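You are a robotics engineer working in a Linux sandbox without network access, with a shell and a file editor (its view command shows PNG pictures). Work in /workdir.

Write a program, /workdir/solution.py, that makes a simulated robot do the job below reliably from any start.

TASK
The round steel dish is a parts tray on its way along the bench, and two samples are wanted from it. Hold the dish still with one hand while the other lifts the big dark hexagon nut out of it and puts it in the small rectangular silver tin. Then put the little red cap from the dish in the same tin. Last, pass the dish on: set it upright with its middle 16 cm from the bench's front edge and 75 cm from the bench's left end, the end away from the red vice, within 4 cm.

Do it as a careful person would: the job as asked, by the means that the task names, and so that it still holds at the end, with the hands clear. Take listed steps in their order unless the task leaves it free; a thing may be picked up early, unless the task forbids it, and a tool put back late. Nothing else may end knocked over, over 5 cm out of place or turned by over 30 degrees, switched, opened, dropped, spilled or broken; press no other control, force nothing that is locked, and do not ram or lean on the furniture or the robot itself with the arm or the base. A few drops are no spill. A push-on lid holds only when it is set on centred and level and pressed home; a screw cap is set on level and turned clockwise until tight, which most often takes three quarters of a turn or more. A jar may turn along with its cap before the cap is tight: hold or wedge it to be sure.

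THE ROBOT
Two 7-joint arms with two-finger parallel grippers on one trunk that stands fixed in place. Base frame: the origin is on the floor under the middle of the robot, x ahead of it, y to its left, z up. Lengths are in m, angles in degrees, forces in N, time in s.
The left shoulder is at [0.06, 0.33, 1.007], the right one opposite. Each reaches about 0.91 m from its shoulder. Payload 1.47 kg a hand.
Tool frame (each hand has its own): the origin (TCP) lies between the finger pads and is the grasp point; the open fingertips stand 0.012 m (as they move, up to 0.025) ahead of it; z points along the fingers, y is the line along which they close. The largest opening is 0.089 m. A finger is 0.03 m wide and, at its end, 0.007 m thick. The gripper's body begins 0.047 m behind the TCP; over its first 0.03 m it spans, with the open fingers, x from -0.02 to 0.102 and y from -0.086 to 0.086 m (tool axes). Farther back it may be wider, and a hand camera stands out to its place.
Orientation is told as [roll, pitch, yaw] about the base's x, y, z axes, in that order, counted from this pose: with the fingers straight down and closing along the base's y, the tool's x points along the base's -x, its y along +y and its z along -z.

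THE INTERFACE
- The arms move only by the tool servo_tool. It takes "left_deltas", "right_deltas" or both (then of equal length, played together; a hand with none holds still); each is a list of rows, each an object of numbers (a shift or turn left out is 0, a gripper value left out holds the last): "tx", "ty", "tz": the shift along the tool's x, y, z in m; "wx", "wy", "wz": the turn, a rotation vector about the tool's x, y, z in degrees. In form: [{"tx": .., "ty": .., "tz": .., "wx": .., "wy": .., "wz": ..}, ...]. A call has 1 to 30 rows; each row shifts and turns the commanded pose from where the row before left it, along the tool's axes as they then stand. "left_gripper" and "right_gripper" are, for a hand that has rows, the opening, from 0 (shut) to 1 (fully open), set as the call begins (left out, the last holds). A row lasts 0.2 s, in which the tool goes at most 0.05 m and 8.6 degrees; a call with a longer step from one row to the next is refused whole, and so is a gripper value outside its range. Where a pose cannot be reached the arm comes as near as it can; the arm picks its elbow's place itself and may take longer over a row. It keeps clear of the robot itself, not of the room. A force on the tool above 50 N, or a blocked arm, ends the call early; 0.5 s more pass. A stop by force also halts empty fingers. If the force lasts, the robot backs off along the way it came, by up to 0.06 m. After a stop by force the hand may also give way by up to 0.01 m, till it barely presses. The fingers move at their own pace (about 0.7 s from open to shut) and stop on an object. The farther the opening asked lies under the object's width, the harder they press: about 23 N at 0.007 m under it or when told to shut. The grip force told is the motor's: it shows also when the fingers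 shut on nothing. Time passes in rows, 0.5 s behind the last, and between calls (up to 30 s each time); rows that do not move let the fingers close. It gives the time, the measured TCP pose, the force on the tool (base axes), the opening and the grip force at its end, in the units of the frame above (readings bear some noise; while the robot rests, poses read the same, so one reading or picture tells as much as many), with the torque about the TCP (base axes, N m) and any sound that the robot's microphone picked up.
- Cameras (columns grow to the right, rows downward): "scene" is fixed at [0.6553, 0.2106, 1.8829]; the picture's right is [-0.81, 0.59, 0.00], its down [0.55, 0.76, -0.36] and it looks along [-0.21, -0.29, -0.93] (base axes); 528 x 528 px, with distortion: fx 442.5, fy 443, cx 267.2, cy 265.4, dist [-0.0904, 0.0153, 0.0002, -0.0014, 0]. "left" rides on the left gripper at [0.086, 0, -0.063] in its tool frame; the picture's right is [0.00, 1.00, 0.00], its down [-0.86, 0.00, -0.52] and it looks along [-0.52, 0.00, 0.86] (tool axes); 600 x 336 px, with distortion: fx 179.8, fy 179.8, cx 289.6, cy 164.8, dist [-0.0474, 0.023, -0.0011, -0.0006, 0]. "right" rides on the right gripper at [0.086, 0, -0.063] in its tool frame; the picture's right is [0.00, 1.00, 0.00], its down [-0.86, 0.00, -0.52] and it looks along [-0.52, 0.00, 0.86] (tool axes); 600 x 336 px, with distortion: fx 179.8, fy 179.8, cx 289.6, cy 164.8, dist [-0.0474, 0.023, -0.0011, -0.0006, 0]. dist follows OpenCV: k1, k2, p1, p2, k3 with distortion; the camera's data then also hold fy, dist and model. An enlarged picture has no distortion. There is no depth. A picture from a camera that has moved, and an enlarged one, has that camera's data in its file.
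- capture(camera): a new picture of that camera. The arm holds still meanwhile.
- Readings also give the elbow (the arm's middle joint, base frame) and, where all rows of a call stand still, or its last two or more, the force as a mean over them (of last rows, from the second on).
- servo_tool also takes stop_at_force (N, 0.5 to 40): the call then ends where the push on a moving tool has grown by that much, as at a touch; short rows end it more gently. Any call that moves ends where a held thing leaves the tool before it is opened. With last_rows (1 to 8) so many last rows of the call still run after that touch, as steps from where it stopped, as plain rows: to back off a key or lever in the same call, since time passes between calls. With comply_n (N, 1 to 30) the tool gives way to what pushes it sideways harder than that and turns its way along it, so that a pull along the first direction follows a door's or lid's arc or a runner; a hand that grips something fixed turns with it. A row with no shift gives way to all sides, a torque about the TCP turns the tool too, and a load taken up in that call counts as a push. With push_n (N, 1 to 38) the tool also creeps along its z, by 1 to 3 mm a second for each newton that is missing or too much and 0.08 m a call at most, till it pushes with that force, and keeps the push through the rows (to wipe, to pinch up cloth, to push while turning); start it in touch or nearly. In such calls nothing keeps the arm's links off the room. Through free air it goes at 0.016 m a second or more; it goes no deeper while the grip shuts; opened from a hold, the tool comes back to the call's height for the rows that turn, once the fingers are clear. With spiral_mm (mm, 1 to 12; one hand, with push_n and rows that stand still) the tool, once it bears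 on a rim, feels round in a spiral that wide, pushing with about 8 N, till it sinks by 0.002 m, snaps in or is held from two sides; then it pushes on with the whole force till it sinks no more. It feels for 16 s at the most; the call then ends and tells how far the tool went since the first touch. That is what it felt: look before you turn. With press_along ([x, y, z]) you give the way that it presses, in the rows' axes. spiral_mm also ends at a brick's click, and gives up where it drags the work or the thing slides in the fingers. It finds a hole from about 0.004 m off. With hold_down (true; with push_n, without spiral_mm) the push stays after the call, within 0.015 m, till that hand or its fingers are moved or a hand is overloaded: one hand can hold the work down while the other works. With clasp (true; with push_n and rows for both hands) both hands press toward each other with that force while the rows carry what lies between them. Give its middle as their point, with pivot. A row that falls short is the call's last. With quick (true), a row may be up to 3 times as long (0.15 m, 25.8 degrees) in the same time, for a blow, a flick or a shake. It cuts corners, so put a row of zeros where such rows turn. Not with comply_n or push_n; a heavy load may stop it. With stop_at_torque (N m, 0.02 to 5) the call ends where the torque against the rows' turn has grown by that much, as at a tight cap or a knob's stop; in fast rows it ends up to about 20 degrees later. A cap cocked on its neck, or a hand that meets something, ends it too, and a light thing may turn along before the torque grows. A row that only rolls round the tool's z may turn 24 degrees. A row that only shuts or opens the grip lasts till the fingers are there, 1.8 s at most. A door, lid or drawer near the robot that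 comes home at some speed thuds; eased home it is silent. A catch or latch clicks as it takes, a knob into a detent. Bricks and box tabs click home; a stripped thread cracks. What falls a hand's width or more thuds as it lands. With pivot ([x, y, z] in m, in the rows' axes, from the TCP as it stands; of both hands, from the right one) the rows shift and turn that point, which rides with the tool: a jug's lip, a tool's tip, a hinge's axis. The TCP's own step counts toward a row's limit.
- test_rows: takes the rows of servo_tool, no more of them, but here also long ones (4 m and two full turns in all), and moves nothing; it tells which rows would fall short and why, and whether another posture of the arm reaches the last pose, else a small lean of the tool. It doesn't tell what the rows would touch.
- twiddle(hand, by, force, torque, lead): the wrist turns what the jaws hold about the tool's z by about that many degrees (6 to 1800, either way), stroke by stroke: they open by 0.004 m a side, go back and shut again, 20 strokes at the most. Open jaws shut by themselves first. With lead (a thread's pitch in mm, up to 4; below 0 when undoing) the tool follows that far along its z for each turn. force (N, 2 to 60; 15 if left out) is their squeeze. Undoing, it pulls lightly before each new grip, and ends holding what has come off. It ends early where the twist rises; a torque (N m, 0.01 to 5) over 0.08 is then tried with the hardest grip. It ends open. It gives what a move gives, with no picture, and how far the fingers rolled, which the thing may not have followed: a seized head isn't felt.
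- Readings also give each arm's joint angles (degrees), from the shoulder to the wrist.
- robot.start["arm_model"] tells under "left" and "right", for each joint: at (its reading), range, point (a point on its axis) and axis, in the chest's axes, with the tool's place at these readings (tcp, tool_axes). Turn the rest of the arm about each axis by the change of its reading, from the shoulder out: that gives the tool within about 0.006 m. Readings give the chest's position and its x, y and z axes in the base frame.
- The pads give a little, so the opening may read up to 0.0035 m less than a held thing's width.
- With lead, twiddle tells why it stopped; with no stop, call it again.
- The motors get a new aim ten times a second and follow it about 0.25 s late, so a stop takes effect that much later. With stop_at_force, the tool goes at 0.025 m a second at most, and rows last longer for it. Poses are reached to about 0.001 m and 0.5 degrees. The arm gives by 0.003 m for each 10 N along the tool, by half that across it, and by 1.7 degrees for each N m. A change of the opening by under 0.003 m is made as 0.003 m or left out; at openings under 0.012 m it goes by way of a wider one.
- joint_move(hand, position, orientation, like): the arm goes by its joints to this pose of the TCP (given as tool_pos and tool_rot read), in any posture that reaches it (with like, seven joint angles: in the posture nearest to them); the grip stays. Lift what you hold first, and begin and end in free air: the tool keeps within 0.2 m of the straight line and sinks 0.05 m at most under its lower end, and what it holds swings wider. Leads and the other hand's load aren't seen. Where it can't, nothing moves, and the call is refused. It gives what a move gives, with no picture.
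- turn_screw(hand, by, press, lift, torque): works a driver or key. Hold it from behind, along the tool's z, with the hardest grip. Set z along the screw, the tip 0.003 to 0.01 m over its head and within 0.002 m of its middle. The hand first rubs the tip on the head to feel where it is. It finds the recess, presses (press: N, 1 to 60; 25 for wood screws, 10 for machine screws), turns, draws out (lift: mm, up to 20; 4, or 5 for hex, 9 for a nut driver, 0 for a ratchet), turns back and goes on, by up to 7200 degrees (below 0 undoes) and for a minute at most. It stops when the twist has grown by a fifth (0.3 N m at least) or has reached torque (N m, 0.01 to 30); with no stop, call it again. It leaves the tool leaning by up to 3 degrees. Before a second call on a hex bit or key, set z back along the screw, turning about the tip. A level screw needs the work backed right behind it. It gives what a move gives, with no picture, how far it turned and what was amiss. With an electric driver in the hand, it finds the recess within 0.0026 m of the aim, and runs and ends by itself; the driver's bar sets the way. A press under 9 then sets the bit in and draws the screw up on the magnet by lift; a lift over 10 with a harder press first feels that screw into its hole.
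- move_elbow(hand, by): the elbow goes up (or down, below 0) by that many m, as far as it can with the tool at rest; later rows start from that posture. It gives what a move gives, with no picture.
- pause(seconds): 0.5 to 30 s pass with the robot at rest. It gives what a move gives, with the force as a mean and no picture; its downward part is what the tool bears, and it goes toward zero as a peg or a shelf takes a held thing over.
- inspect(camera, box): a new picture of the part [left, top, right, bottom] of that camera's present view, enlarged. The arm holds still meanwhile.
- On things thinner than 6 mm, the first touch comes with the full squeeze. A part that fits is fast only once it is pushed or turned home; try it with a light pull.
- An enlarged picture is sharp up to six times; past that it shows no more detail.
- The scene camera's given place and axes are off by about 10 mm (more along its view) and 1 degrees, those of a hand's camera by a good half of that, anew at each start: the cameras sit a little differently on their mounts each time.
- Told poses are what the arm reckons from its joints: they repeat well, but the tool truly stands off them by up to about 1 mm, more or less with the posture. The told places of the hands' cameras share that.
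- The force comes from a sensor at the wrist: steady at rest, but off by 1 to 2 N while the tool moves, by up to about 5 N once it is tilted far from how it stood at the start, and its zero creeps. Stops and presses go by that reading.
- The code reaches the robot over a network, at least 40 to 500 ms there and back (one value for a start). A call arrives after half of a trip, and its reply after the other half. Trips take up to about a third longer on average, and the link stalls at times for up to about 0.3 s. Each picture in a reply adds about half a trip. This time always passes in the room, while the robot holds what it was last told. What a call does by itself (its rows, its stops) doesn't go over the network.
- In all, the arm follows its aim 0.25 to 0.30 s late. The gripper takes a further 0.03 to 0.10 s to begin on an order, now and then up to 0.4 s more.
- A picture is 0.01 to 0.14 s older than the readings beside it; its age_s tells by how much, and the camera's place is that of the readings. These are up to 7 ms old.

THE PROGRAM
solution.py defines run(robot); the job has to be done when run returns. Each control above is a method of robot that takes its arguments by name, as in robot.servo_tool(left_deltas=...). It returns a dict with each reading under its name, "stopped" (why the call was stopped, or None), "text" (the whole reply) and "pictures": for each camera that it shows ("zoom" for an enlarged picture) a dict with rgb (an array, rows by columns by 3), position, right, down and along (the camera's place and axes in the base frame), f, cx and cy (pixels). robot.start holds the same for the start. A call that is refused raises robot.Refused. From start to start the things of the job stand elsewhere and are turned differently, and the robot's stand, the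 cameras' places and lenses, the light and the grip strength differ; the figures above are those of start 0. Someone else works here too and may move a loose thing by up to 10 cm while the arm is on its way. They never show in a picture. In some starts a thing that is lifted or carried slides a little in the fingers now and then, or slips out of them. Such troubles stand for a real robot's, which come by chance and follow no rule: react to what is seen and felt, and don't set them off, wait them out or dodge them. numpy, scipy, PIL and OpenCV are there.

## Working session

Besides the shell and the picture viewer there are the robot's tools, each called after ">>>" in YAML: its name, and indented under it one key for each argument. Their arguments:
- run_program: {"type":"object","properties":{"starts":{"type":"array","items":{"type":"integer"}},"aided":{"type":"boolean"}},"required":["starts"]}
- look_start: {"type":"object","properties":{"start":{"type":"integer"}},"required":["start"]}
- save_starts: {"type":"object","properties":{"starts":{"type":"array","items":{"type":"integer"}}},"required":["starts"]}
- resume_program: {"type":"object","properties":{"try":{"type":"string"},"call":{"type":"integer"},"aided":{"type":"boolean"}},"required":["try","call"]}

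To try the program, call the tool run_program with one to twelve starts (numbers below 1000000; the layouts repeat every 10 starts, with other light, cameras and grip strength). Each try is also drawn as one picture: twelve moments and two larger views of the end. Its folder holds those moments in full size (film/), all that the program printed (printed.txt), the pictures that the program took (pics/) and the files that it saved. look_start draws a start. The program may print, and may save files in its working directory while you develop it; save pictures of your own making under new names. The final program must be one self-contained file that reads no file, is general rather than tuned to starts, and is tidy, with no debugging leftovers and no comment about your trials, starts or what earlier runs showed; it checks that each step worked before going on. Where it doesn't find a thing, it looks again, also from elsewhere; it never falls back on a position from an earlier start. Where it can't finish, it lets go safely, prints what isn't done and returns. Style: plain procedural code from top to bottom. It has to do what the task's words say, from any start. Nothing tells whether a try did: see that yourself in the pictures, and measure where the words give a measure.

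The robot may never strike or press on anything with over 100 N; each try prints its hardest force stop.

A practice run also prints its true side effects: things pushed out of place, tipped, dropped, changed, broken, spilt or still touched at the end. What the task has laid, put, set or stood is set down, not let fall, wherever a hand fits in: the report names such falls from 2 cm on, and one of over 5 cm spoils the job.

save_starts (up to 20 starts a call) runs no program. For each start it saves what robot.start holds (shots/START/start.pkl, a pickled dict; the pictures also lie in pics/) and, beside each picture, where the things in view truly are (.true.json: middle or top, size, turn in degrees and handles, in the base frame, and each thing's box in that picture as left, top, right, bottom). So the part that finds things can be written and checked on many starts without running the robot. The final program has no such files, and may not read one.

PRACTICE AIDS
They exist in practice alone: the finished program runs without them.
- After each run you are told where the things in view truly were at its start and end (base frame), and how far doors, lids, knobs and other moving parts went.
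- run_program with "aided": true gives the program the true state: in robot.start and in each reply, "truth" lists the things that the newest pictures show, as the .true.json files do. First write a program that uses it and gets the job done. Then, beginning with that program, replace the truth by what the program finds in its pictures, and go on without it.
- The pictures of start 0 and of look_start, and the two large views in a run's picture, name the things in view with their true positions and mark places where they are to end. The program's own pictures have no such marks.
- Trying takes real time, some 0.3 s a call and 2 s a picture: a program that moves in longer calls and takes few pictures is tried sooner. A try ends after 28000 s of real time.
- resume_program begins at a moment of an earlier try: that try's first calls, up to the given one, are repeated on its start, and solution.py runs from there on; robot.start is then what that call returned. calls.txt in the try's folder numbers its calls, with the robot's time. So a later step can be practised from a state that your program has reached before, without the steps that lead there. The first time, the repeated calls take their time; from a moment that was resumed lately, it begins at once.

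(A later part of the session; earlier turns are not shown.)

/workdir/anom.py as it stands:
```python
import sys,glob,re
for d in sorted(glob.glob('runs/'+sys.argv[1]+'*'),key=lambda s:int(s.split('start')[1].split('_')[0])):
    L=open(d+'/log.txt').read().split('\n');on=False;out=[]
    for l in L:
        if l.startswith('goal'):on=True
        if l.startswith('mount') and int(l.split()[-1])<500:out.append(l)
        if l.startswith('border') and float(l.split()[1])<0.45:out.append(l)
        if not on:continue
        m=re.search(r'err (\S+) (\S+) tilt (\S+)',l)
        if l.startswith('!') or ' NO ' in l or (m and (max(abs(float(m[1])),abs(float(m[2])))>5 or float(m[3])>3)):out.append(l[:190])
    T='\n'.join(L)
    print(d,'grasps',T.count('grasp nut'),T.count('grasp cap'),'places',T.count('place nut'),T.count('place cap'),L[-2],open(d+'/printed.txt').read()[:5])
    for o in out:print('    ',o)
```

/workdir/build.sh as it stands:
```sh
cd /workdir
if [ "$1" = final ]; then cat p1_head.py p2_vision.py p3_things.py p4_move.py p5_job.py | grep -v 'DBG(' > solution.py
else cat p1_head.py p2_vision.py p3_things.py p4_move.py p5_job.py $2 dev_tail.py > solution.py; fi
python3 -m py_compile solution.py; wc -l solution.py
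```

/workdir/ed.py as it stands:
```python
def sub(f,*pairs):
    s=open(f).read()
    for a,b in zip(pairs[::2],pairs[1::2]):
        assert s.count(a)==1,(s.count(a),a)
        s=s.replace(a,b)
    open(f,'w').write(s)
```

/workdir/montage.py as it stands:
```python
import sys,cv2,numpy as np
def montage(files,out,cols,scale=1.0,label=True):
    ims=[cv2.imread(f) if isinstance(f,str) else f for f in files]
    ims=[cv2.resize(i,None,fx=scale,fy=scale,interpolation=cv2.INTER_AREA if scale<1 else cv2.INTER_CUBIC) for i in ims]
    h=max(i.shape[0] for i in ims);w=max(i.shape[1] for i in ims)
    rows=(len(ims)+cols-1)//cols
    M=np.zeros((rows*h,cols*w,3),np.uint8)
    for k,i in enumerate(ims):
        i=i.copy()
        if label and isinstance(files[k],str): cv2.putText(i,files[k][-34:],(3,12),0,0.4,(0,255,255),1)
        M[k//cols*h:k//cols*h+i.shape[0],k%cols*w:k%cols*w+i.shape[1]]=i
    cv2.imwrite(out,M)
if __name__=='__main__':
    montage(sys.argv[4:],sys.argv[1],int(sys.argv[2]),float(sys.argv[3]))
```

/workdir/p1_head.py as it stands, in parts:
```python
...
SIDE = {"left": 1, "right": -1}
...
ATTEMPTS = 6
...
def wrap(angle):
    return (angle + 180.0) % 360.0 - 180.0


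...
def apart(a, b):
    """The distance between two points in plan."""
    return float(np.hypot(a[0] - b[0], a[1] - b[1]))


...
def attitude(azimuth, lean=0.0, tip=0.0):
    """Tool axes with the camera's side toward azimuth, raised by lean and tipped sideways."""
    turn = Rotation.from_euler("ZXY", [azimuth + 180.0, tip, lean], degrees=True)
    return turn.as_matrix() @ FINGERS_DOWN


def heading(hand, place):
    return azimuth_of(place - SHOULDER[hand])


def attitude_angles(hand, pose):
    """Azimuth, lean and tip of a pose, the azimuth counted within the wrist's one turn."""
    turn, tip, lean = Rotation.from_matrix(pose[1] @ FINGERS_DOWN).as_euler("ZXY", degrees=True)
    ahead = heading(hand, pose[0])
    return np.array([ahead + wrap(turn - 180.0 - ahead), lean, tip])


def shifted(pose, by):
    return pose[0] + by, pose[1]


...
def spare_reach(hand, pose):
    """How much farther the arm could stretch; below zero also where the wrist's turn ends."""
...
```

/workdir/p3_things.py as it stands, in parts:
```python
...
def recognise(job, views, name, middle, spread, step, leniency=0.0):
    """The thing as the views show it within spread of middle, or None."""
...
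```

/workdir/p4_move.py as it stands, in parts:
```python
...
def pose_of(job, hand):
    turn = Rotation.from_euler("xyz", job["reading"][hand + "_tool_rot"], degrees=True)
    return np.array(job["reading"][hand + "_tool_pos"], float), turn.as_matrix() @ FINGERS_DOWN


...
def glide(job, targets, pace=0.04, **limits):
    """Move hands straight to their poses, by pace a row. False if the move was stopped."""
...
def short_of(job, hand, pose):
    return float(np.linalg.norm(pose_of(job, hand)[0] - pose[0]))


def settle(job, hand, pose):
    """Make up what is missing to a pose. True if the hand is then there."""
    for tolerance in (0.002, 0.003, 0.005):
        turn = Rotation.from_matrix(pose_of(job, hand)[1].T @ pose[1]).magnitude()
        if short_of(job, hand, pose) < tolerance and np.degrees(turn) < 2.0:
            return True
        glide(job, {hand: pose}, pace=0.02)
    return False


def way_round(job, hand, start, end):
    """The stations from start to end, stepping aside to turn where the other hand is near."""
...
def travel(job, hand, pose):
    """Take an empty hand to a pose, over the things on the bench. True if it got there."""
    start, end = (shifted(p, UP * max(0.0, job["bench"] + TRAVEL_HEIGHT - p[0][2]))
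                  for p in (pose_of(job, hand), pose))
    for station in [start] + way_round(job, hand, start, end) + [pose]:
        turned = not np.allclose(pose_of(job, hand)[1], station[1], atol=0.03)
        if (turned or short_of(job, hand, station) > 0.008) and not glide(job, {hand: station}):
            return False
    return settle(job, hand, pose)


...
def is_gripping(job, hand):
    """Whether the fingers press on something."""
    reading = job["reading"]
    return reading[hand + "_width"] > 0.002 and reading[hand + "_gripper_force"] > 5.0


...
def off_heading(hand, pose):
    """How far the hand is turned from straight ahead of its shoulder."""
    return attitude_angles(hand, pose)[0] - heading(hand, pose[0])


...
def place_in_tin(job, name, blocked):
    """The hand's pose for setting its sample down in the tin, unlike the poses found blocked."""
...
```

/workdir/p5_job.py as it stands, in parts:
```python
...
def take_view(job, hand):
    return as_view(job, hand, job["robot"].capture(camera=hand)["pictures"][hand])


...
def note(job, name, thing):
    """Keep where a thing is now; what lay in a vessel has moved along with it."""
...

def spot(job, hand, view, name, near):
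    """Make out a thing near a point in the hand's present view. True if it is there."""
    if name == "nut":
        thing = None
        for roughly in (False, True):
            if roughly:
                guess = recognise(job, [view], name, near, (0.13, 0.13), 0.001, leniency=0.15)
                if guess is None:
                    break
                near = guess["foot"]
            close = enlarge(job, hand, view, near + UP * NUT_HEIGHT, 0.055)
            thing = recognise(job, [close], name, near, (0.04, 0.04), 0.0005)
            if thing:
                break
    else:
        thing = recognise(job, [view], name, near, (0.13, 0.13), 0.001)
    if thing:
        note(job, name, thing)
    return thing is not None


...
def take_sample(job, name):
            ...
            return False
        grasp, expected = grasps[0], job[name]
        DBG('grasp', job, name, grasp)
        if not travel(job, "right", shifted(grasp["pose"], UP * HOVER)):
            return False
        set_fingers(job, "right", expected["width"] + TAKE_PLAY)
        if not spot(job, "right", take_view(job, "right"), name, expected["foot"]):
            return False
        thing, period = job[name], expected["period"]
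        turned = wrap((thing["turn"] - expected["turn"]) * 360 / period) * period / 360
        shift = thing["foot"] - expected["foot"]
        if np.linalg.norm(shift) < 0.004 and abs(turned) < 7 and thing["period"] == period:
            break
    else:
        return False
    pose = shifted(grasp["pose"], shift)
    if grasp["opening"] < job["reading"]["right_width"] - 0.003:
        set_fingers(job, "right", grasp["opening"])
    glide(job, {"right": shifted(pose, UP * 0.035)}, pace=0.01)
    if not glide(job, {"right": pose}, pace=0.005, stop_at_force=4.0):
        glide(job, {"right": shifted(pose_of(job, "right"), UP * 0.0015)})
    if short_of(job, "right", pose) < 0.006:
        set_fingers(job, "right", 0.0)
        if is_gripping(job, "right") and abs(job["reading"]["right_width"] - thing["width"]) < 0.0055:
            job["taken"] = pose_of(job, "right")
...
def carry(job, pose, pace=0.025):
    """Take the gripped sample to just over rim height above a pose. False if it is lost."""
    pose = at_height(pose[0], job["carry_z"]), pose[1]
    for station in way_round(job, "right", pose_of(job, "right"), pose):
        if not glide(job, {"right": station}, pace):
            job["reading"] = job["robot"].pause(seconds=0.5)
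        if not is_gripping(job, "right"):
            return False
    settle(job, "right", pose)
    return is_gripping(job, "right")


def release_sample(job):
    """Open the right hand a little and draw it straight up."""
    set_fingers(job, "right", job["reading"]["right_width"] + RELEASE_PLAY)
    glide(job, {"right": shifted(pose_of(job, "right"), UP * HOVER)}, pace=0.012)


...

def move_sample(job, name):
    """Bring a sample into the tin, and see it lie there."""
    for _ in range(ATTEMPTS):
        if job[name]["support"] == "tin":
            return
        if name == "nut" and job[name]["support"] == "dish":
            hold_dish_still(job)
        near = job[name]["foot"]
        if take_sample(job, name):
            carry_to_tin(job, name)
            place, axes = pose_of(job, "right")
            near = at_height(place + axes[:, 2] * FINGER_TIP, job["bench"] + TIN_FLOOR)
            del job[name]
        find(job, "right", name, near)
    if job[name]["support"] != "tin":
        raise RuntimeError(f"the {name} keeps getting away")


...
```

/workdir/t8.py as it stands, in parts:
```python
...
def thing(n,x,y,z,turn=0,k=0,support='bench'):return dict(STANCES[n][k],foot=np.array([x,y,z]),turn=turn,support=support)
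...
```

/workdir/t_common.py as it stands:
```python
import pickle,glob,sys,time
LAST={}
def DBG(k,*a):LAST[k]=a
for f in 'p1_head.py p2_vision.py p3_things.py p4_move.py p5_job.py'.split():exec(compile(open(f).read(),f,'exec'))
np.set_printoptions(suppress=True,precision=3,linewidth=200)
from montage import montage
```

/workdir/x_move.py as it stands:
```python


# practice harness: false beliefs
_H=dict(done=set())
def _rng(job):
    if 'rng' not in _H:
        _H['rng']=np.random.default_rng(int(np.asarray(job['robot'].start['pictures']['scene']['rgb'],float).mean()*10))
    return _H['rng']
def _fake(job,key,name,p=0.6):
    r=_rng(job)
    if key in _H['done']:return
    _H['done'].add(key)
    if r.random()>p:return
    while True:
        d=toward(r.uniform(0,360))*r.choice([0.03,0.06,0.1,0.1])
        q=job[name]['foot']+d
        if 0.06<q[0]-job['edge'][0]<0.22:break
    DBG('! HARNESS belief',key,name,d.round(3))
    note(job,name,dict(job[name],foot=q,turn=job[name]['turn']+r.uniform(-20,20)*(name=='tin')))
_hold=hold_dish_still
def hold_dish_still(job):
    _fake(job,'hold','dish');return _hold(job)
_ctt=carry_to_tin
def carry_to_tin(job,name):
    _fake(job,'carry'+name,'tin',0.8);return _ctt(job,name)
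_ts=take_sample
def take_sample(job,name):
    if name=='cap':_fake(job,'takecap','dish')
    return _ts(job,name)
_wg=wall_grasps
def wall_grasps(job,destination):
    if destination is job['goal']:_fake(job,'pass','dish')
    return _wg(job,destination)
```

```bash
cd /workdir && cat > e9.py <<'EOF'
from ed import sub
s=open('p5_job.py').read()
a=s.index('def carry_to_tin(');b=s.index('def move_sample(job, name):')
s=s[:a]+'''def watch_tin(job):
    """Make out the tin from just above it, turning the laden hand where the fingers hide it."""
    place, axes = pose_of(job, "right")
    lean, views = attitude_angles("right", (place, axes))[1], []
    for swing in (off_heading("right", (place, axes)), 80.0, -80.0, 0.0):
        if not carry(job, (place, attitude(heading("right", place) + swing, lean))):
            return False
        views.append(take_view(job, "right"))
        tin = recognise(job, views, "tin", job["tin"]["foot"], (0.14, 0.14), 0.001,
                        leniency=0.04 * len(views))
        if tin:
            note(job, "tin", tin)
            return True
    raise RuntimeError("the tin is gone from its place")


def carry_to_tin(job, name):
    """Lift the gripped sample out and set it down in the tin, unless it is lost on the way."""
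    blocked = []
    for _ in range(ATTEMPTS):
        tin = job["tin"]
        pose = place_in_tin(job, name, blocked)
        if not (carry(job, pose_of(job, "right"), pace=0.008) and carry(job, pose)
                and watch_tin(job)):
            return
        if not stands_alike(job["tin"], tin, 0.005):
            continue
        if carry(job, pose):
            glide(job, {"right": pose}, pace=0.005, stop_at_force=3.5)
        if not is_gripping(job, "right"):
            return
        if short_of(job, "right", pose) < 0.013:
            release_sample(job)
            return
        blocked.append(pose)
    raise RuntimeError(f"the {name} doesn't go down into the tin")


'''+s[b:]
open('p5_job.py','w').write(s)
sub('p5_job.py','''        thing, period = job[name], expected["period"]
        turned = wrap((thing["turn"] - expected["turn"]) * 360 / period) * period / 360
        shift = thing["foot"] - expected["foot"]
        if np.linalg.norm(shift) < 0.004 and abs(turned) < 7 and thing["period"] == period:
            break
    else:
        return False
    pose = shifted(grasp["pose"], shift)
''','''        thing = job[name]
        if apart(thing["foot"], expected["foot"]) > 0.012:
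            return False
        if stands_alike(thing, expected, 0.004):
            break
    else:
        return False
    pose = shifted(grasp["pose"], thing["foot"] - expected["foot"])
''','''def spot(job, hand''','''def stands_alike(thing, before, tolerance):
    """Whether a thing is still where it was, and turned the same."""
    period = thing["period"]
    turned = wrap((thing["turn"] - before["turn"]) * 360 / period) * period / 360
    return (period == before["period"] and abs(turned) < 7
            and np.linalg.norm(thing["foot"] - before["foot"]) < tolerance)


def spot(job, hand''',
'''    for station in way_round(job, "right", pose_of(job, "right"), pose):
        if not glide(job, {"right": station}, pace):
''','''    for station in way_round(job, "right", pose_of(job, "right"), pose):
        if not (is_at(job, "right", station, 0.003) or glide(job, {"right": station}, pace)):
''')
sub('p4_move.py','''def settle(''','''def is_at(job, hand, pose, tolerance):
    turn = Rotation.from_matrix(pose_of(job, hand)[1].T @ pose[1]).magnitude()
    return short_of(job, hand, pose) < tolerance and np.degrees(turn) < 2.0


def settle(''','''        turn = Rotation.from_matrix(pose_of(job, hand)[1].T @ pose[1]).magnitude()
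        if short_of(job, hand, pose) < tolerance and np.degrees(turn) < 2.0:
            return True
''','''        if is_at(job, hand, pose, tolerance):
            return True
''','''        turned = not np.allclose(pose_of(job, hand)[1], station[1], atol=0.03)
        if (turned or short_of(job, hand, station) > 0.008) and not glide(job, {hand: station}):
''','''        if not (is_at(job, hand, station, 0.008) or glide(job, {hand: station})):
''')
EOF
python3 e9.py; bash build.sh dev x_move.py
```

```text
1179 solution.py
```

>>> run_program:
  starts: [30,31,33,36,37,38]
  aided: true

```text
start 30: the program ran to its end; ended at 217 s after 116 calls; force stops 0; side effects: none; picture: runs/012_start30/film.png
truly, at the start (base frame, m): steel parts dish middle [0.68, 0.0, 0.951], turned -90.0 degrees; head nut middle [0.688, -0.012, 0.954], turned -90.0 degrees; small rocker cover middle [0.582, -0.343, 0.95], turned 116.0 degrees; dust cap middle [0.655, 0.02, 0.951], turned -90.0 degrees; workbench front edge top [0.645, 0.05, 0.93], turned -90.0 degrees
truly, at the end (base frame, m): steel parts dish middle [0.681, 0.239, 0.951], turned -89.0 degrees; head nut middle [0.599, -0.335, 0.944], turned -101.0 degrees; small rocker cover middle [0.582, -0.343, 0.95], turned 116.0 degrees; dust cap middle [0.559, -0.351, 0.941], turned -68.0 degrees; workbench front edge top [0.645, 0.05, 0.93], turned -90.0 degrees; spanner drawer middle [0.671, -0.285, 0.8], slid to 0.0 (shut 0.0, open 0.34); wire brush middle [0.821, 0.34, 0.948], turned -87.0 degrees
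truly, parts that move: spanner drawer slides from 0 (shut) to 340 (open) mm: 0 at the start, 0 to 0 on the way, 0 at the end; gauge plunger slides from 0 (shut) to 10 (open) mm: 2 at the start, 2 to 2 on the way, 2 at the end; socket drawer slides from 0 (shut) to 340 (open) mm: 0 at the start, 0 to 0 on the way, 0 at the end
Done: the nut and the cap are in the tin, and the dish is passed on.

start 31: the program ran to its end; ended at 254 s after 128 calls; force stops 0; side effects: none; picture: runs/012_start31/film.png
truly, at the start (base frame, m): steel parts dish middle [0.68, -0.1, 0.951], turned -90.0 degrees; head nut middle [0.688, -0.112, 0.954], turned -90.0 degrees; small rocker cover middle [0.609, -0.501, 0.95], turned 114.0 degrees; dust cap middle [0.655, -0.08, 0.951], turned -90.0 degrees; workbench front edge top [0.645, -0.05, 0.93], turned -90.0 degrees
truly, at the end (base frame, m): steel parts dish middle [0.683, 0.137, 0.951], turned -88.0 degrees; head nut middle [0.628, -0.492, 0.944], turned -157.0 degrees; small rocker cover middle [0.609, -0.501, 0.95], turned 114.0 degrees; dust cap middle [0.59, -0.51, 0.941], turned -41.0 degrees; workbench front edge top [0.645, -0.05, 0.93], turned -90.0 degrees; spanner drawer middle [0.671, -0.385, 0.8], slid to 0.0 (shut 0.0, open 0.34)
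truly, parts that move: spanner drawer slides from 0 (shut) to 340 (open) mm: 0 at the start, 0 to 0 on the way, 0 at the end; gauge plunger slides from 0 (shut) to 10 (open) mm: 2 at the start, 2 to 2 on the way, 2 at the end; lamp switch turns from -12 (shut) to 12 (open) degrees: 12 at the start, 12 to 12 on the way, 12 at the end
Done: the nut and the cap are in the tin, and the dish is passed on.

start 33: the program ran to its end; ended at 222 s after 107 calls; force stops 0; side effects: none; picture: runs/012_start33/film.png
truly, at the start (base frame, m): steel parts dish middle [0.63, -0.05, 0.951], turned -90.0 degrees; head nut middle [0.638, -0.062, 0.954], turned -90.0 degrees; small rocker cover middle [0.677, -0.388, 0.95], turned -17.0 degrees; dust cap middle [0.605, -0.03, 0.951], turned -90.0 degrees; workbench front edge top [0.595, 0.0, 0.93], turned -90.0 degrees
truly, at the end (base frame, m): steel parts dish middle [0.632, 0.187, 0.951], turned -91.0 degrees; head nut middle [0.684, -0.368, 0.944], turned -115.0 degrees; small rocker cover middle [0.677, -0.388, 0.95], turned -17.0 degrees; dust cap middle [0.671, -0.408, 0.941], turned -12.0 degrees; workbench front edge top [0.595, 0.0, 0.93], turned -90.0 degrees; spanner drawer middle [0.621, -0.335, 0.8], slid to 0.0 (shut 0.0, open 0.34); wire brush middle [0.771, 0.29, 0.948], turned -87.0 degrees; rubber mallet middle [0.795, -0.05, 0.959], turned -86.0 degrees
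truly, parts that move: spanner drawer slides from 0 (shut) to 340 (open) mm: 0 at the start, 0 to 0 on the way, 0 at the end; gauge plunger slides from 0 (shut) to 10 (open) mm: 2 at the start, 2 to 2 on the way, 2 at the end; socket drawer slides from 0 (shut) to 340 (open) mm: 0 at the start, 0 to 0 on the way, 0 at the end
Done: the nut and the cap are in the tin, and the dish is passed on.

start 36: the program ran to its end; ended at 231 s after 120 calls; force stops 0; side effects: none; picture: runs/012_start36/film.png
truly, at the start (base frame, m): steel parts dish middle [0.58, 0.0, 0.951], turned -90.0 degrees; head nut middle [0.588, -0.012, 0.954], turned -90.0 degrees; small rocker cover middle [0.642, -0.324, 0.95], turned 0.0 degrees; dust cap middle [0.555, 0.02, 0.951], turned -90.0 degrees; workbench front edge top [0.545, 0.05, 0.93], turned -90.0 degrees
truly, at the end (base frame, m): steel parts dish middle [0.584, 0.227, 0.951], turned -94.0 degrees; head nut middle [0.643, -0.303, 0.944], turned -99.0 degrees; small rocker cover middle [0.642, -0.324, 0.95], turned 0.0 degrees; dust cap middle [0.643, -0.348, 0.941], turned -48.0 degrees; workbench front edge top [0.545, 0.05, 0.93], turned -90.0 degrees; wire brush middle [0.721, 0.34, 0.948], turned -87.0 degrees; inlet valve middle [0.775, -0.43, 1.024], turned -90.0 degrees; rubber mallet middle [0.745, 0.0, 0.959], turned -86.0 degrees; exhaust valve middle [0.775, -0.52, 1.024], turned -90.0 degrees
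truly, parts that move: spanner drawer slides from 0 (shut) to 340 (open) mm: 0 at the start, 0 to 0 on the way, 0 at the end; gauge plunger slides from 0 (shut) to 10 (open) mm: 2 at the start, 2 to 2 on the way, 2 at the end
Done: the nut and the cap are in the tin, and the dish is passed on.

start 37: the program ran to its end; ended at 210 s after 119 calls; force stops 0; side effects: none; picture: runs/012_start37/film.png
truly, at the start (base frame, m): steel parts dish middle [0.68, -0.05, 0.951], turned -90.0 degrees; head nut middle [0.688, -0.062, 0.954], turned -90.0 degrees; small rocker cover middle [0.619, -0.413, 0.95], turned -160.0 degrees; dust cap middle [0.655, -0.03, 0.951], turned -90.0 degrees; workbench front edge top [0.645, 0.0, 0.93], turned -90.0 degrees
truly, at the end (base frame, m): steel parts dish middle [0.68, 0.19, 0.951], turned -88.0 degrees; head nut middle [0.629, -0.431, 0.944], turned 172.0 degrees; small rocker cover middle [0.62, -0.413, 0.95], turned -160.0 degrees; dust cap middle [0.614, -0.395, 0.941], turned -37.0 degrees; workbench front edge top [0.645, 0.0, 0.93], turned -90.0 degrees; spanner drawer middle [0.671, -0.335, 0.8], slid to 0.0 (shut 0.0, open 0.34); wire brush middle [0.821, 0.29, 0.948], turned -87.0 degrees
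truly, parts that move: spanner drawer slides from 0 (shut) to 340 (open) mm: 0 at the start, 0 to 0 on the way, 0 at the end; gauge plunger slides from 0 (shut) to 10 (open) mm: 2 at the start, 2 to 2 on the way, 2 at the end; socket drawer slides from 0 (shut) to 340 (open) mm: 0 at the start, 0 to 0 on the way, 0 at the end
Done: the nut and the cap are in the tin, and the dish is passed on.

start 38: the program ran to its end; ended at 199 s after 101 calls; force stops 0; side effects: none; picture: runs/012_start38/film.png
truly, at the start (base frame, m): steel parts dish middle [0.58, -0.05, 0.951], turned -90.0 degrees; head nut middle [0.588, -0.062, 0.954], turned -90.0 degrees; small rocker cover middle [0.589, -0.459, 0.95], turned 153.0 degrees; dust cap middle [0.555, -0.03, 0.951], turned -90.0 degrees; workbench front edge top [0.545, 0.0, 0.93], turned -90.0 degrees
truly, at the end (base frame, m): steel parts dish middle [0.583, 0.189, 0.951], turned -92.0 degrees; head nut middle [0.598, -0.44, 0.944], turned -114.0 degrees; small rocker cover middle [0.589, -0.459, 0.95], turned 153.0 degrees; dust cap middle [0.582, -0.477, 0.941], turned 4.0 degrees; workbench front edge top [0.545, 0.0, 0.93], turned -90.0 degrees; wire brush middle [0.721, 0.29, 0.948], turned -87.0 degrees; rubber mallet middle [0.745, -0.05, 0.959], turned -86.0 degrees; inlet valve middle [0.775, -0.48, 1.024], turned -90.0 degrees
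truly, parts that move: spanner drawer slides from 0 (shut) to 340 (open) mm: 0 at the start, 0 to 0 on the way, 0 at the end; gauge plunger slides from 0 (shut) to 10 (open) mm: 2 at the start, 2 to 2 on the way, 2 at the end
Done: the nut and the cap are in the tin, and the dish is passed on.
```

```bash
cd /workdir && python3 anom.py 012 | grep -v HARNESS | cut -c1-120; grep -h '^border' runs/0{08,09,10,11,12}*/log.txt | awk 'NR%3==1{print $2}' | sort -n | head -8 | tr '\n' ' '; grep -h '^mount' runs/0{08,09,10,11,12}*/log.txt | awk '{print $NF}' | sort -n | head -8 | tr '\n' ' '; grep -h '^mount' runs/0{08,09,10,11,12}*/log.txt | awk '{print $(NF-1)}' | sort -n | sed -n '1,3p;$p'
```

```text
runs/012_start30 grasps 1 3 places 2 2 cpu 23.766221613 pics 37 Done:
       see tin #21 0.616 -0.310 0.930 42.0 180 bench 0.41 NO err 34 33 tilt 0
       see tin #22 0.580 -0.340 0.930 24.0 180 bench 0.44 NO err -2 3 tilt 0
     ! glide right 0.597 -0.336 0.965 19 20 0 e 2.0 w 0.0299 F 0.1 -0.1 0.5 stopped in row 11 (right hand): the force on
       see cap #27 0.661 0.004 0.930 0.0 15 bench 0.85 ok err 5 -14 tilt 0
     ! glide right 0.562 -0.355 1.013 28 15 0 e 167.1 w 0.0 F -0.2 0.1 -0.6 stopped in row 10 (right hand): the held thi
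       see cap #30 0.643 -0.119 0.930 0.0 15 bench 1.00 ok err 1 -0 tilt 87
       see cap #31 0.643 -0.119 0.930 0.0 15 bench 1.00 ok err 1 -0 tilt 87
       see cap #33 0.560 -0.352 0.934 0.0 15 tin 1.00 ok err 1 -1 tilt 87
runs/012_start31 grasps 1 3 places 2 3 cpu 27.352905343 pics 42 Done:
     border 0.43 (array([0.528, 0.   , 0.936]), 0.0)
       see tin #26 0.669 -0.476 0.929 21.0 180 bench 0.41 NO err 60 25 tilt 0
     ! glide right 0.622 -0.495 0.964 23 25 0 e 3.6 w 0.0301 F -0.3 -0.2 0.8 stopped in row 11 (right hand): the force o
       see cap #31 0.625 -0.025 0.929 0.0 15 bench 0.08 NO err -31 54 tilt 0
     ! glide right 0.616 -0.500 1.011 24 10 0 e 224.5 w 0.0 F -0.1 0.0 0.1 stopped in row 9 (right hand): the held thing
runs/012_start33 grasps 1 2 places 2 1 cpu 23.12178042 pics 37 Done:
       see tin #21 0.558 -0.279 0.929 87.0 180 bench 0.45 NO err -119 109 tilt 0
       see tin #22 0.557 -0.279 0.929 87.0 180 bench 0.45 NO err -120 109 tilt 0
       see cap #27 0.598 -0.024 0.929 0.0 15 bench 0.89 ok err -6 7 tilt 0
runs/012_start36 grasps 1 2 places 2 2 cpu 26.884014554 pics 43 Done:
     border 0.41 (array([ 0.41402071, -0.00237353,  0.932     ]), 1.0)
       see cap #30 0.550 0.033 0.929 0.0 15 bench 0.92 ok err -5 13 tilt 0
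       see tin #33 0.734 -0.122 0.929 3.0 180 bench 0.47 NO err 92 202 tilt 0
       see tin #34 0.734 -0.122 0.929 3.0 180 bench 0.46 NO err 92 202 tilt 0
     ! glide left 0.608 0.306 0.973 -20 0 20 e 12.3 w 0.0032 F 0.1 -1.9 3.5 stopped in row 4 (left hand): the force on t
runs/012_start37 grasps 1 2 places 2 1 cpu 24.550377148 pics 40 Done:
runs/012_start38 grasps 1 2 places 2 2 cpu 23.834902539 pics 34 Done:
0.39 0.40 0.41 0.42 0.43 0.43 0.43 0.44 665 852 868 886 899 913 964 992 0.9276
0.9281
0.9282
0.9305
```

```bash
cd /workdir && cat > t12.py <<'EOF'
exec(open('t_common.py').read())
R=[]
for f in glob.glob('runs/0*/log.txt'):
    for l in open(f):
        w=l[1:].split()
        if w[:1]==['glide'] and 'stopped' not in l:
            p=np.array(w[2:5],float);a=np.array(w[5:8],float);pose=(p,attitude(*a))
            R.append((spare_reach(w[1],pose),float(w[9]),'reach' in l,off_heading(w[1],pose)*SIDE[w[1]],a[1],p[2]))
R=np.array(R);R=R[R[:,0].argsort()]
for lo in np.arange(-.03,.06,.005):
    m=(R[:,0]>=lo)&(R[:,0]<lo+.005)
    if m.any():print('%.3f'%lo,m.sum(),'max e',R[m,1].max(),'flagged',R[m,2].sum(),sorted(set((R[m,3]/10).round().astype(int)*10)))
EOF
python3 t12.py | sed 's/np.int64//g'; grep -h -A12 'grasp cap' runs/0{08,09}*/log.txt | grep -c stopped; for f in runs/0{08,09,10,11,12}*/log.txt; do echo $f $(grep 'grasp cap' $f | awk '{print $4}') $(grep -c 'held thing' $f) $(grep '^! glide right.*row 1[01].*force' $f | awk '{print $11}'); done
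```

```text
-0.030 5 max e 19.7 flagged 5.0 [(120)]
-0.025 15 max e 16.5 flagged 15.0 [(120)]
-0.020 27 max e 13.2 flagged 27.0 [(-110), (120)]
-0.015 27 max e 9.9 flagged 27.0 [(-110), (120)]
-0.010 13 max e 5.6 flagged 11.0 [(-110), (120)]
-0.005 5 max e 2.3 flagged 1.0 [(-110)]
0.010 6 max e 1.5 flagged 0.0 [(-80), (80), (120)]
0.015 7 max e 1.1 flagged 0.0 [(-30), (50), (120)]
0.020 20 max e 2.0 flagged 0.0 [(-110), (50), (80), (120)]
0.025 32 max e 2.4 flagged 0.0 [(-110), (-70), (-30), (0), (50), (120)]
0.030 42 max e 2.9 flagged 0.0 [(-110), (-70), (-10), (0), (40), (50), (80)]
0.035 26 max e 1.9 flagged 0.0 [(-110), (-70), (-30), (-20), (-10), (40), (50), (60)]
0.040 64 max e 2.8 flagged 0.0 [(-70), (-50), (-30), (-20), (-10), (0), (30), (40), (50), (60), (80)]
0.045 89 max e 1.8 flagged 0.0 [(-120), (-80), (-70), (-60), (-50), (-40), (-30), (-20), (-10), (0), (10), (20), (30), (40), (50), (60), (120)]
0.050 88 max e 2.5 flagged 0.0 [(-80), (-70), (-60), (-50), (-30), (-20), (0), (10), (40), (50), (60), (120)]
0.055 106 max e 2.3 flagged 0.0 [(-120), (-110), (-70), (-60), (-50), (-40), (-30), (-10), (0), (10), (20), (30), (40), (50), (60), (70), (120)]
2
runs/008_start0/log.txt 15 5 1
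runs/008_start1/log.txt 10 0
runs/008_start2/log.txt 5 0
runs/008_start4/log.txt 15 0
runs/008_start5/log.txt 5 0
runs/008_start6/log.txt 5 0
runs/008_start7/log.txt 15 0
runs/008_start8/log.txt 5 0 7.3
runs/008_start9/log.txt 10 0
runs/009_start10/log.txt 15 0
runs/009_start11/log.txt 10 0 6.5
runs/009_start12/log.txt 5 0
runs/009_start13/log.txt 5 0
runs/009_start14/log.txt 15 15 1
runs/009_start15/log.txt 5 0 2.6
runs/009_start16/log.txt 5 0
runs/009_start17/log.txt 10 0
runs/009_start18/log.txt 5 0
runs/009_start19/log.txt 10 0 4.5
runs/009_start20/log.txt 15 0
runs/009_start21/log.txt 10 0
runs/010_start22/log.txt 5 10 5 0
runs/010_start23/log.txt 5 5 0
runs/010_start24/log.txt 15 15 15 1 2.6
runs/010_start25/log.txt 5 5 0
runs/010_start26/log.txt 5 5 0 3.9
runs/010_start27/log.txt 10 5 0
runs/010_start28/log.txt 0
runs/010_start29/log.txt 10 5 0
runs/011_start30/log.txt 0
runs/011_start31/log.txt 0
runs/011_start32/log.txt 5 5 0 5 0 3.6
runs/011_start33/log.txt 10 -5 5 0
runs/011_start34/log.txt 15 0
runs/011_start35/log.txt 5 10 5 5 0
runs/011_start36/log.txt 5 5 5 5 5 0 6.9
runs/011_start37/log.txt 5 10 10 20 0
runs/012_start30/log.txt 15 15 5 1 2.0
runs/012_start31/log.txt 10 10 5 1 3.6
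runs/012_start33/log.txt 10 5 0
runs/012_start36/log.txt 5 5 0
runs/012_start37/log.txt 5 15 0
runs/012_start38/log.txt 5 5 0
```

```bash
cd /workdir && ls && cat build.sh && wc -l p*.py && cat p1_head.py p2_vision.py
```

```text
__pycache__
anom.py
build.sh
dev_tail.py
e1.py
e2.py
e3.py
e4.py
e5.py
e6.py
e7.py
e8.py
e9.py
ed.py
lib0.py
lib1.py
m1.py
m2.py
montage.py
mounts.pkl
mp.py
my
o1.txt
p1_head.py
p2_vision.py
p3_things.py
p4_move.py
p5_job.py
pics
plan0.py
runs
shots
solution.py
start0
t1.py
t10.py
t11.py
t12.py
t2.py
t3.py
t4.py
t5.py
t6.py
t7.py
t8.py
t9.py
t_common.py
x_drop.py
x_move.py
cd /workdir
if [ "$1" = final ]; then cat p1_head.py p2_vision.py p3_things.py p4_move.py p5_job.py | grep -v 'DBG(' > solution.py
else cat p1_head.py p2_vision.py p3_things.py p4_move.py p5_job.py $2 dev_tail.py > solution.py; fi
python3 -m py_compile solution.py; wc -l solution.py
  190 p1_head.py
  165 p2_vision.py
  122 p3_things.py
  233 p4_move.py
  396 p5_job.py
   52 plan0.py
 1158 total
"""Take the nut and the red cap from the steel dish into the tin, then pass the dish on.

The hand cameras are first calibrated on the bench top, and the bench's height, front edge
and left end are measured. Things are found by their outlines in pictures that are redrawn
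as plan views. The left hand holds the dish by its wall, the right hand moves the samples.
Lengths are in m and angles in degrees, in the base frame unless said otherwise.
"""
import functools
import itertools

import cv2
import numpy as np
from scipy.optimize import least_squares
from scipy.spatial import cKDTree
from scipy.spatial.distance import cdist
from scipy.spatial.transform import Rotation

# Where the dish is to go.
FROM_FRONT_EDGE, FROM_LEFT_END = 0.16, 0.75

# The things; heights count from the surface that each stands on.
DISH_RADIUS, DISH_HEIGHT = 0.0745, 0.042
DISH_FLOOR_RADIUS, DISH_FLOOR, DISH_FLARE = 0.061, 0.014, 20.0
TIN_HALF, TIN_CORNER, TIN_HEIGHT, TIN_FLOOR = np.array([0.0525, 0.04]), 0.012, 0.04, 0.004
NUT_WIDTH, NUT_HEIGHT, NUT_BORE = 0.03, 0.02, 0.0095
CAP_WIDTH, CAP_HEIGHT = 0.015, 0.013
VESSELS, SAMPLES = ("dish", "tin"), ("nut", "cap")
FLOORS = {"bench": 0.0, "dish": DISH_FLOOR, "tin": TIN_FLOOR}

# The robot.
HANDS = ("left", "right")
SIDE = {"left": 1, "right": -1}
SHOULDER = {"left": np.array([0.06, 0.33, 1.007]), "right": np.array([0.06, -0.33, 1.007])}
ARM_LENGTH, WRIST_BACK, WRIST_ASIDE = 0.645, 0.247, 0.076
FULL_OPENING, FINGER_TIP, FINGER_HALF = 0.089, 0.0245, 0.015
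CAMERA = np.array([0.086, 0.0, -0.063])
SIGHT = np.array([-0.309, 0.0, 0.951])  # a line of sight clear of the fingers, tool axes
FINGERS_DOWN = np.diag([-1.0, 1.0, -1.0])
UP = np.array([0.0, 0.0, 1.0])

# The way of working.
HOVER = 0.05  # a hand takes its last look this far short of a grasp
TRAVEL_HEIGHT = 0.1  # of the TCP over the bench, when the hand is empty
CARRY_HEIGHT = DISH_HEIGHT + 0.01  # of a sample's underside over the bench
DISH_LIFT = 0.012
TAKE_PLAY, RELEASE_PLAY, WALL_OPENING = 0.014, 0.007, 0.028
ATTEMPTS = 6


# ---------------------------------------------------------------- geometry

def wrap(angle):
    return (angle + 180.0) % 360.0 - 180.0


def toward(azimuth):
    """The level unit vector (or vectors) of an azimuth."""
    a = np.radians(azimuth)
    return np.stack([np.cos(a), np.sin(a), np.zeros_like(a)], axis=-1)


def azimuth_of(vector):
    return float(np.degrees(np.arctan2(vector[1], vector[0])))


def about_z(angle):
    return np.column_stack([toward(angle), toward(angle + 90.0), UP])


def at_height(point, z):
    return np.array([point[0], point[1], z])


def apart(a, b):
    """The distance between two points in plan."""
    return float(np.hypot(a[0] - b[0], a[1] - b[1]))


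def circle(radius):
    """An outline: points and their outward normals."""
    normals = toward(np.arange(0.0, 360.0, 3.0))
    return radius * normals, normals


def hexagon(width):
    sides = np.repeat(np.arange(0.0, 360.0, 60.0), 20)
    along = np.tile(np.linspace(-0.25, 0.25, 20), 6)[:, None]
    return width * (toward(sides) / 2 + along * toward(sides + 90.0)), toward(sides)


def rounded_box(half, corner):
    points, normals = [], []
    for side in range(4):
        ahead, aside = half[side % 2] - corner, half[1 - side % 2] - corner
        straight = [(s, 0.0) for s in np.arange(0.001 - aside, aside, 0.002)]
        bent = [(aside, a) for a in np.linspace(0.0, 90.0, round(corner / 0.0013))]
        for s, bend in straight + bent:
            normals.append(toward(90.0 * side + bend))
            points.append(about_z(90.0 * side) @ [ahead, s, 0.0] + corner * normals[-1])
    return np.array(points), np.array(normals)


def joined(*outlines):
    return tuple(np.vstack(parts) for parts in zip(*outlines))


def nut_on_a_flat():
    """The upper edges of the nut when it stands on a flat; heights count from its top."""
    side = NUT_WIDTH / np.sqrt(3.0)
    points, normals = joined(*(rounded_box([NUT_HEIGHT / 2, y], 0.0) for y in (side / 2, side)))
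    points[:, 2] = np.minimum(side / 2 - np.abs(points[:, 1]), 0.0) * np.sqrt(3.0)
    return points, normals


# How each thing can stand: its outline at the height "level", the turn after which it looks
# the same, its width between the fingers, and the least score at which it counts as seen.
STANCES = {
    "dish": [dict(outline=circle(DISH_RADIUS), level=DISH_HEIGHT, period=1, least=0.6)],
    "tin": [dict(outline=rounded_box(TIN_HALF - 0.001, TIN_CORNER), level=TIN_HEIGHT,
                 period=180, least=0.72)],
    "nut": [dict(outline=joined(hexagon(NUT_WIDTH), circle(NUT_BORE)), level=NUT_HEIGHT,
                 period=60, width=NUT_WIDTH, least=0.62),
            dict(outline=nut_on_a_flat(), level=NUT_WIDTH,
                 period=180, width=NUT_HEIGHT, least=0.65)],
    "cap": [dict(outline=circle(CAP_WIDTH / 2), level=CAP_HEIGHT * 0.6, period=15,
                 width=CAP_WIDTH, least=0.75)],
}


# ---------------------------------------------------------------- the hands' shape and reach

def attitude(azimuth, lean=0.0, tip=0.0):
    """Tool axes with the camera's side toward azimuth, raised by lean and tipped sideways."""
    turn = Rotation.from_euler("ZXY", [azimuth + 180.0, tip, lean], degrees=True)
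    return turn.as_matrix() @ FINGERS_DOWN


def heading(hand, place):
    return azimuth_of(place - SHOULDER[hand])


def attitude_angles(hand, pose):
    """Azimuth, lean and tip of a pose, the azimuth counted within the wrist's one turn."""
    turn, tip, lean = Rotation.from_matrix(pose[1] @ FINGERS_DOWN).as_euler("ZXY", degrees=True)
    ahead = heading(hand, pose[0])
    return np.array([ahead + wrap(turn - 180.0 - ahead), lean, tip])


def shifted(pose, by):
    return pose[0] + by, pose[1]


def between(hand, start, end, steps):
    """The poses on the straight way from start to end, both included."""
    first, last = attitude_angles(hand, start), attitude_angles(hand, end)
    return [(start[0] + (end[0] - start[0]) * t, attitude(*(first + (last - first) * t)))
            for t in np.linspace(0.0, 1.0, steps + 1)]


def hand_balls(pose, opening):
    """The hand as balls, the camera's last: their centres and radii."""
    balls = []
    for s in (-1, 1):
        balls += [[x, s * (opening / 2 + 0.0035), z, 0.004] for x in (-0.0115, 0.0, 0.0115)
                  for z in (0.021, 0.013, 0.005, -0.003, -0.011)]
        balls += [[x, s * (opening / 2 + 0.007), z, 0.006] for x in (-0.004, 0.004)
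                  for z in (0.008, -0.002, -0.012)]
        balls += [[0, s * (0.012 + opening * 0.5), -0.024, 0.013],
                  [0, s * (0.026 + opening * 0.44), -0.032 - opening * 0.15, 0.014],
                  [0, s * (0.040 + opening * 0.38), -0.040 - opening * 0.3, 0.015]]
    for z, radius in ((-0.067, 0.026), (-0.09, 0.03), (-0.115, 0.034), (-0.14, 0.038)):
        balls += [[0, s * (0.056 - radius), z, radius] for s in (-1, 0, 1)]
    balls += [[0, 0, z, 0.046] for z in (-0.18, -0.22, -0.26)]
    balls += [[-0.042, 0, -0.1, 0.028], [0.06, 0, -0.105, 0.012], [0.09, 0, -0.076, 0.022]]
    balls = np.array(balls)
    return pose[0] + balls[:, :3] @ pose[1].T, balls[:, 3]


def hands_gap(one, other):
    return float((cdist(one[0], other[0]) - one[1][:, None] - other[1]).min())


def spare_reach(hand, pose):
    """How much farther the arm could stretch; below zero also where the wrist's turn ends."""
    x, y, z = pose[1].T @ (SHOULDER[hand] - pose[0]) + [0.0, 0.0, WRIST_BACK]
    if abs(azimuth_of((x, y))) < 30.0:
        return -1.0
    return float(ARM_LENGTH - np.hypot(np.hypot(x, y) - WRIST_ASIDE, z))


# ---------------------------------------------------------------- pictures

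def camera_frame(view, mount=None):
    """The camera's place and axes, corrected by the shift and turn of its mount."""
    mount = view["mount"] if mount is None else mount
    axes = np.column_stack([view["right"], view["down"], view["along"]])
    return (np.asarray(view["position"]) + axes @ mount[:3],
            axes @ Rotation.from_rotvec(mount[3:]).as_matrix())


def project(view, points):
    """The columns and rows at which points show."""
    place, axes = camera_frame(view)
    local = (points - place) @ axes
    depth = np.maximum(local[..., 2], 1e-3)
    x, y = np.clip(local[..., 0] / depth, -4, 4), np.clip(local[..., 1] / depth, -4, 4)
    k1, k2, p1, p2, k3 = view.get("dist", np.zeros(5))
    r2 = x * x + y * y
    radial = 1 + r2 * (k1 + r2 * (k2 + r2 * k3))
    u = x * radial + 2 * p1 * x * y + p2 * (r2 + 2 * x * x)
    v = y * radial + 2 * p2 * x * y + p1 * (r2 + 2 * y * y)
    return view["cx"] + view["f"] * u, view["cy"] + view.get("fy", view["f"]) * v


def unhidden(view, hands):
    """A mask of the pixels that show neither hand nor the picture's border."""
    mask = np.zeros(view["rgb"].shape[:2], np.uint8)
    mask[3:-3, 3:-3] = 1
    place, axes = camera_frame(view)
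    ring = toward(np.arange(0.0, 360.0, 30.0))[:, :2]
    for centres, radii in hands:
        for centre, radius in zip(centres, radii + 0.003):
            if (centre - place) @ axes[:, 2] > radius / 2:
                across = np.linalg.svd((centre - place)[None])[2][1:]
                rim = np.column_stack(project(view, centre + 1.1 * radius * ring @ across))
                cv2.fillConvexPoly(mask, cv2.convexHull(rim.clip(-9000, 9000).astype(np.int32)), 0)
    return mask


def level_grid(middle, half_x, half_y, step, turn=0.0):
    """Points on a level plane; the first index runs along x, the second along y."""
    xs, ys = (step * np.arange(-round(h / step), round(h / step) + 1) for h in (half_x, half_y))
    return middle + xs[:, None, None] * toward(turn) + ys[None, :, None] * toward(turn + 90.0)


def plan_view(view, grid):
    """The picture redrawn on a grid, and which of the grid's points it shows."""
    u, v = (c.astype(np.float32) for c in project(view, grid))
    rgb = np.asarray(view["rgb"], np.float32)
    seen = cv2.remap(view["mask"], u, v, cv2.INTER_NEAREST) > 0
    return cv2.remap(rgb, u, v, cv2.INTER_LINEAR, borderMode=cv2.BORDER_REPLICATE), seen


def blur(image, sigma):
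    return cv2.GaussianBlur(image, (0, 0), sigma)


def shade(rgb):
    """Brightness on a log scale, so that contrasts don't depend on the light."""
    return np.log(rgb.mean(axis=-1) + 12.0)


def texture(view, grid):
    """The fine pattern of a surface, without its shading and glare."""
    rgb, seen = plan_view(view, grid)
    fine = blur(shade(rgb), 1.0) - blur(shade(rgb), 3.5)
    return (fine / np.sqrt(blur(fine * fine, 6.0) + 2e-5) * seen).astype(np.float32), seen


# ---------------------------------------------------------------- the bench

def bench_height(pairs):
    """The height at which the two views of each pair show the same pattern."""
    heights = np.arange(0.70, 1.08, 0.004)
    scores = np.zeros(len(heights))
    for (first, second), (i, z) in itertools.product(pairs, enumerate(heights)):
        middle = (np.asarray(first["position"]) + second["position"]) / 2 + [0.06, 0.0, 0.0]
        grid = level_grid(at_height(middle, z), 0.11, 0.2, 0.002)
        a, b = texture(first, grid)[0], texture(second, grid)[0]
        scores[i] += cv2.matchTemplate(a, b[2:-2], cv2.TM_CCORR_NORMED).max()
    return float(heights[scores.argmax()])


def shared_spots(first, second, grid, play):
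    """Pairs of grid points at which two views show the same patch of the bench top."""
    (a, seen_a), (b, seen_b) = texture(first, grid), texture(second, grid)
    half, wide, spots = 16, 16 + play, []
    for i, j in itertools.product(*(range(wide, n - wide, 14) for n in a.shape)):
        patch = np.s_[i - half:i + half + 1, j - half:j + half + 1]
        if not (seen_a[patch].all() and seen_b[patch].all()):
            continue
        fit = cv2.matchTemplate(b[i - wide:i + wide + 1, j - wide:j + wide + 1], a[patch],
                                cv2.TM_CCOEFF_NORMED)
        r, c = np.unravel_index(fit.argmax(), fit.shape)
        if fit[r, c] < 0.6 or not (3 <= r < 2 * play - 2 and 3 <= c < 2 * play - 2):
            continue
        around = fit[r - 3:r + 4, c - 3:c + 4].copy()
        around[1:-1, 1:-1] = -1
        if around.max() > 0.75 * fit[r, c]:  # a straight edge fits all along itself
            continue
        di, dj = ((f[0] - f[2]) / (2 * (f[0] - 2 * f[1] + f[2]) - 1e-9)
                  for f in (fit[r - 1:r + 2, c], fit[r, c - 1:c + 2]))
        shift = ((r + di - play) * (grid[1, 0] - grid[0, 0])
                 + (c + dj - play) * (grid[0, 1] - grid[0, 0]))
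        spots.append([grid[i, j], grid[i, j] + shift])
    return np.array(spots)


def fit_mount(views, middle, play):
    """Fit a camera's mount and the bench's height so that all views agree on the bench top.

    Gives the mount, the height and the number of patches that then agree.
    """
    grid = level_grid(middle, 0.18, 0.25, 0.0015)
    links = []
    for pair in itertools.combinations(views, 2):
        spots = shared_spots(*pair, grid, play)
        if len(spots) >= 5:
            frames = [camera_frame(view) for view in pair]
            links.append([(pair[k], (spots[:, k] - frames[k][0]) @ frames[k][1]) for k in (0, 1)])
    if not links:
        return views[0]["mount"], middle[2], 0

    def on_bench(view, rays, guess):
        place, axes = camera_frame(view, guess[:6])
        rays = rays @ axes.T
        return place[:2] + rays[:, :2] * (guess[6] - place[2]) / rays[:, 2:]

    def misses(guess):
        return np.vstack([on_bench(*a, guess) - on_bench(*b, guess) for a, b in links])

    def costs(guess, scale):
        return np.r_[misses(guess).ravel() / scale, guess[:6] / 0.02]

    guess = np.r_[views[0]["mount"], middle[2]]
    for scale, loss in ((0.002, "soft_l1"), (0.001, "cauchy")):
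        guess = least_squares(costs, guess, args=(scale,), loss=loss, x_scale=0.01).x
    return guess[:6], guess[6], int((np.linalg.norm(misses(guess), axis=1) < 0.0015).sum())


def bench_border(views, middle, inward, swing, depth, length):
    """The straight line where the light bench top ends over the dark floor.

    It is sought within depth of middle, with its inward normal within swing of inward.
    Gives a point on the line and that normal's azimuth, or None.
    """
    step, band, best = 0.002, 20, (0.0, None, None)
    for turn in inward + np.arange(-swing, swing + 0.1, 0.5):
        grid = level_grid(middle, depth, length, step, turn)
        votes, counts = 0.0, 0.0
        for view in views:
            rgb, seen = plan_view(view, grid)
            light = blur(np.log(rgb[..., 0] + 12.0), 0.8)
            smooth = cv2.blur(light, (1, band))
            sharp = np.roll(light, -1, axis=0) - np.roll(light, 1, axis=0)
            broad = np.roll(smooth, -band // 2 - 1, axis=0) - np.roll(smooth, band // 2, axis=0)
            vote = np.tanh(np.maximum(sharp, 0) / 0.5) * np.clip(broad / 0.6, 0, 1)
            votes, counts = votes + (vote * seen).sum(axis=1), counts + seen.sum(axis=1)
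        score = (votes / np.maximum(counts, 0.6 * counts.max() + 1))[band:-band]
        if score.max() > best[0]:
            best = (score.max(), grid[band + score.argmax(), grid.shape[1] // 2], float(turn))
    DBG('border', best)
    return best[1:] if best[0] > 0.2 else None
```

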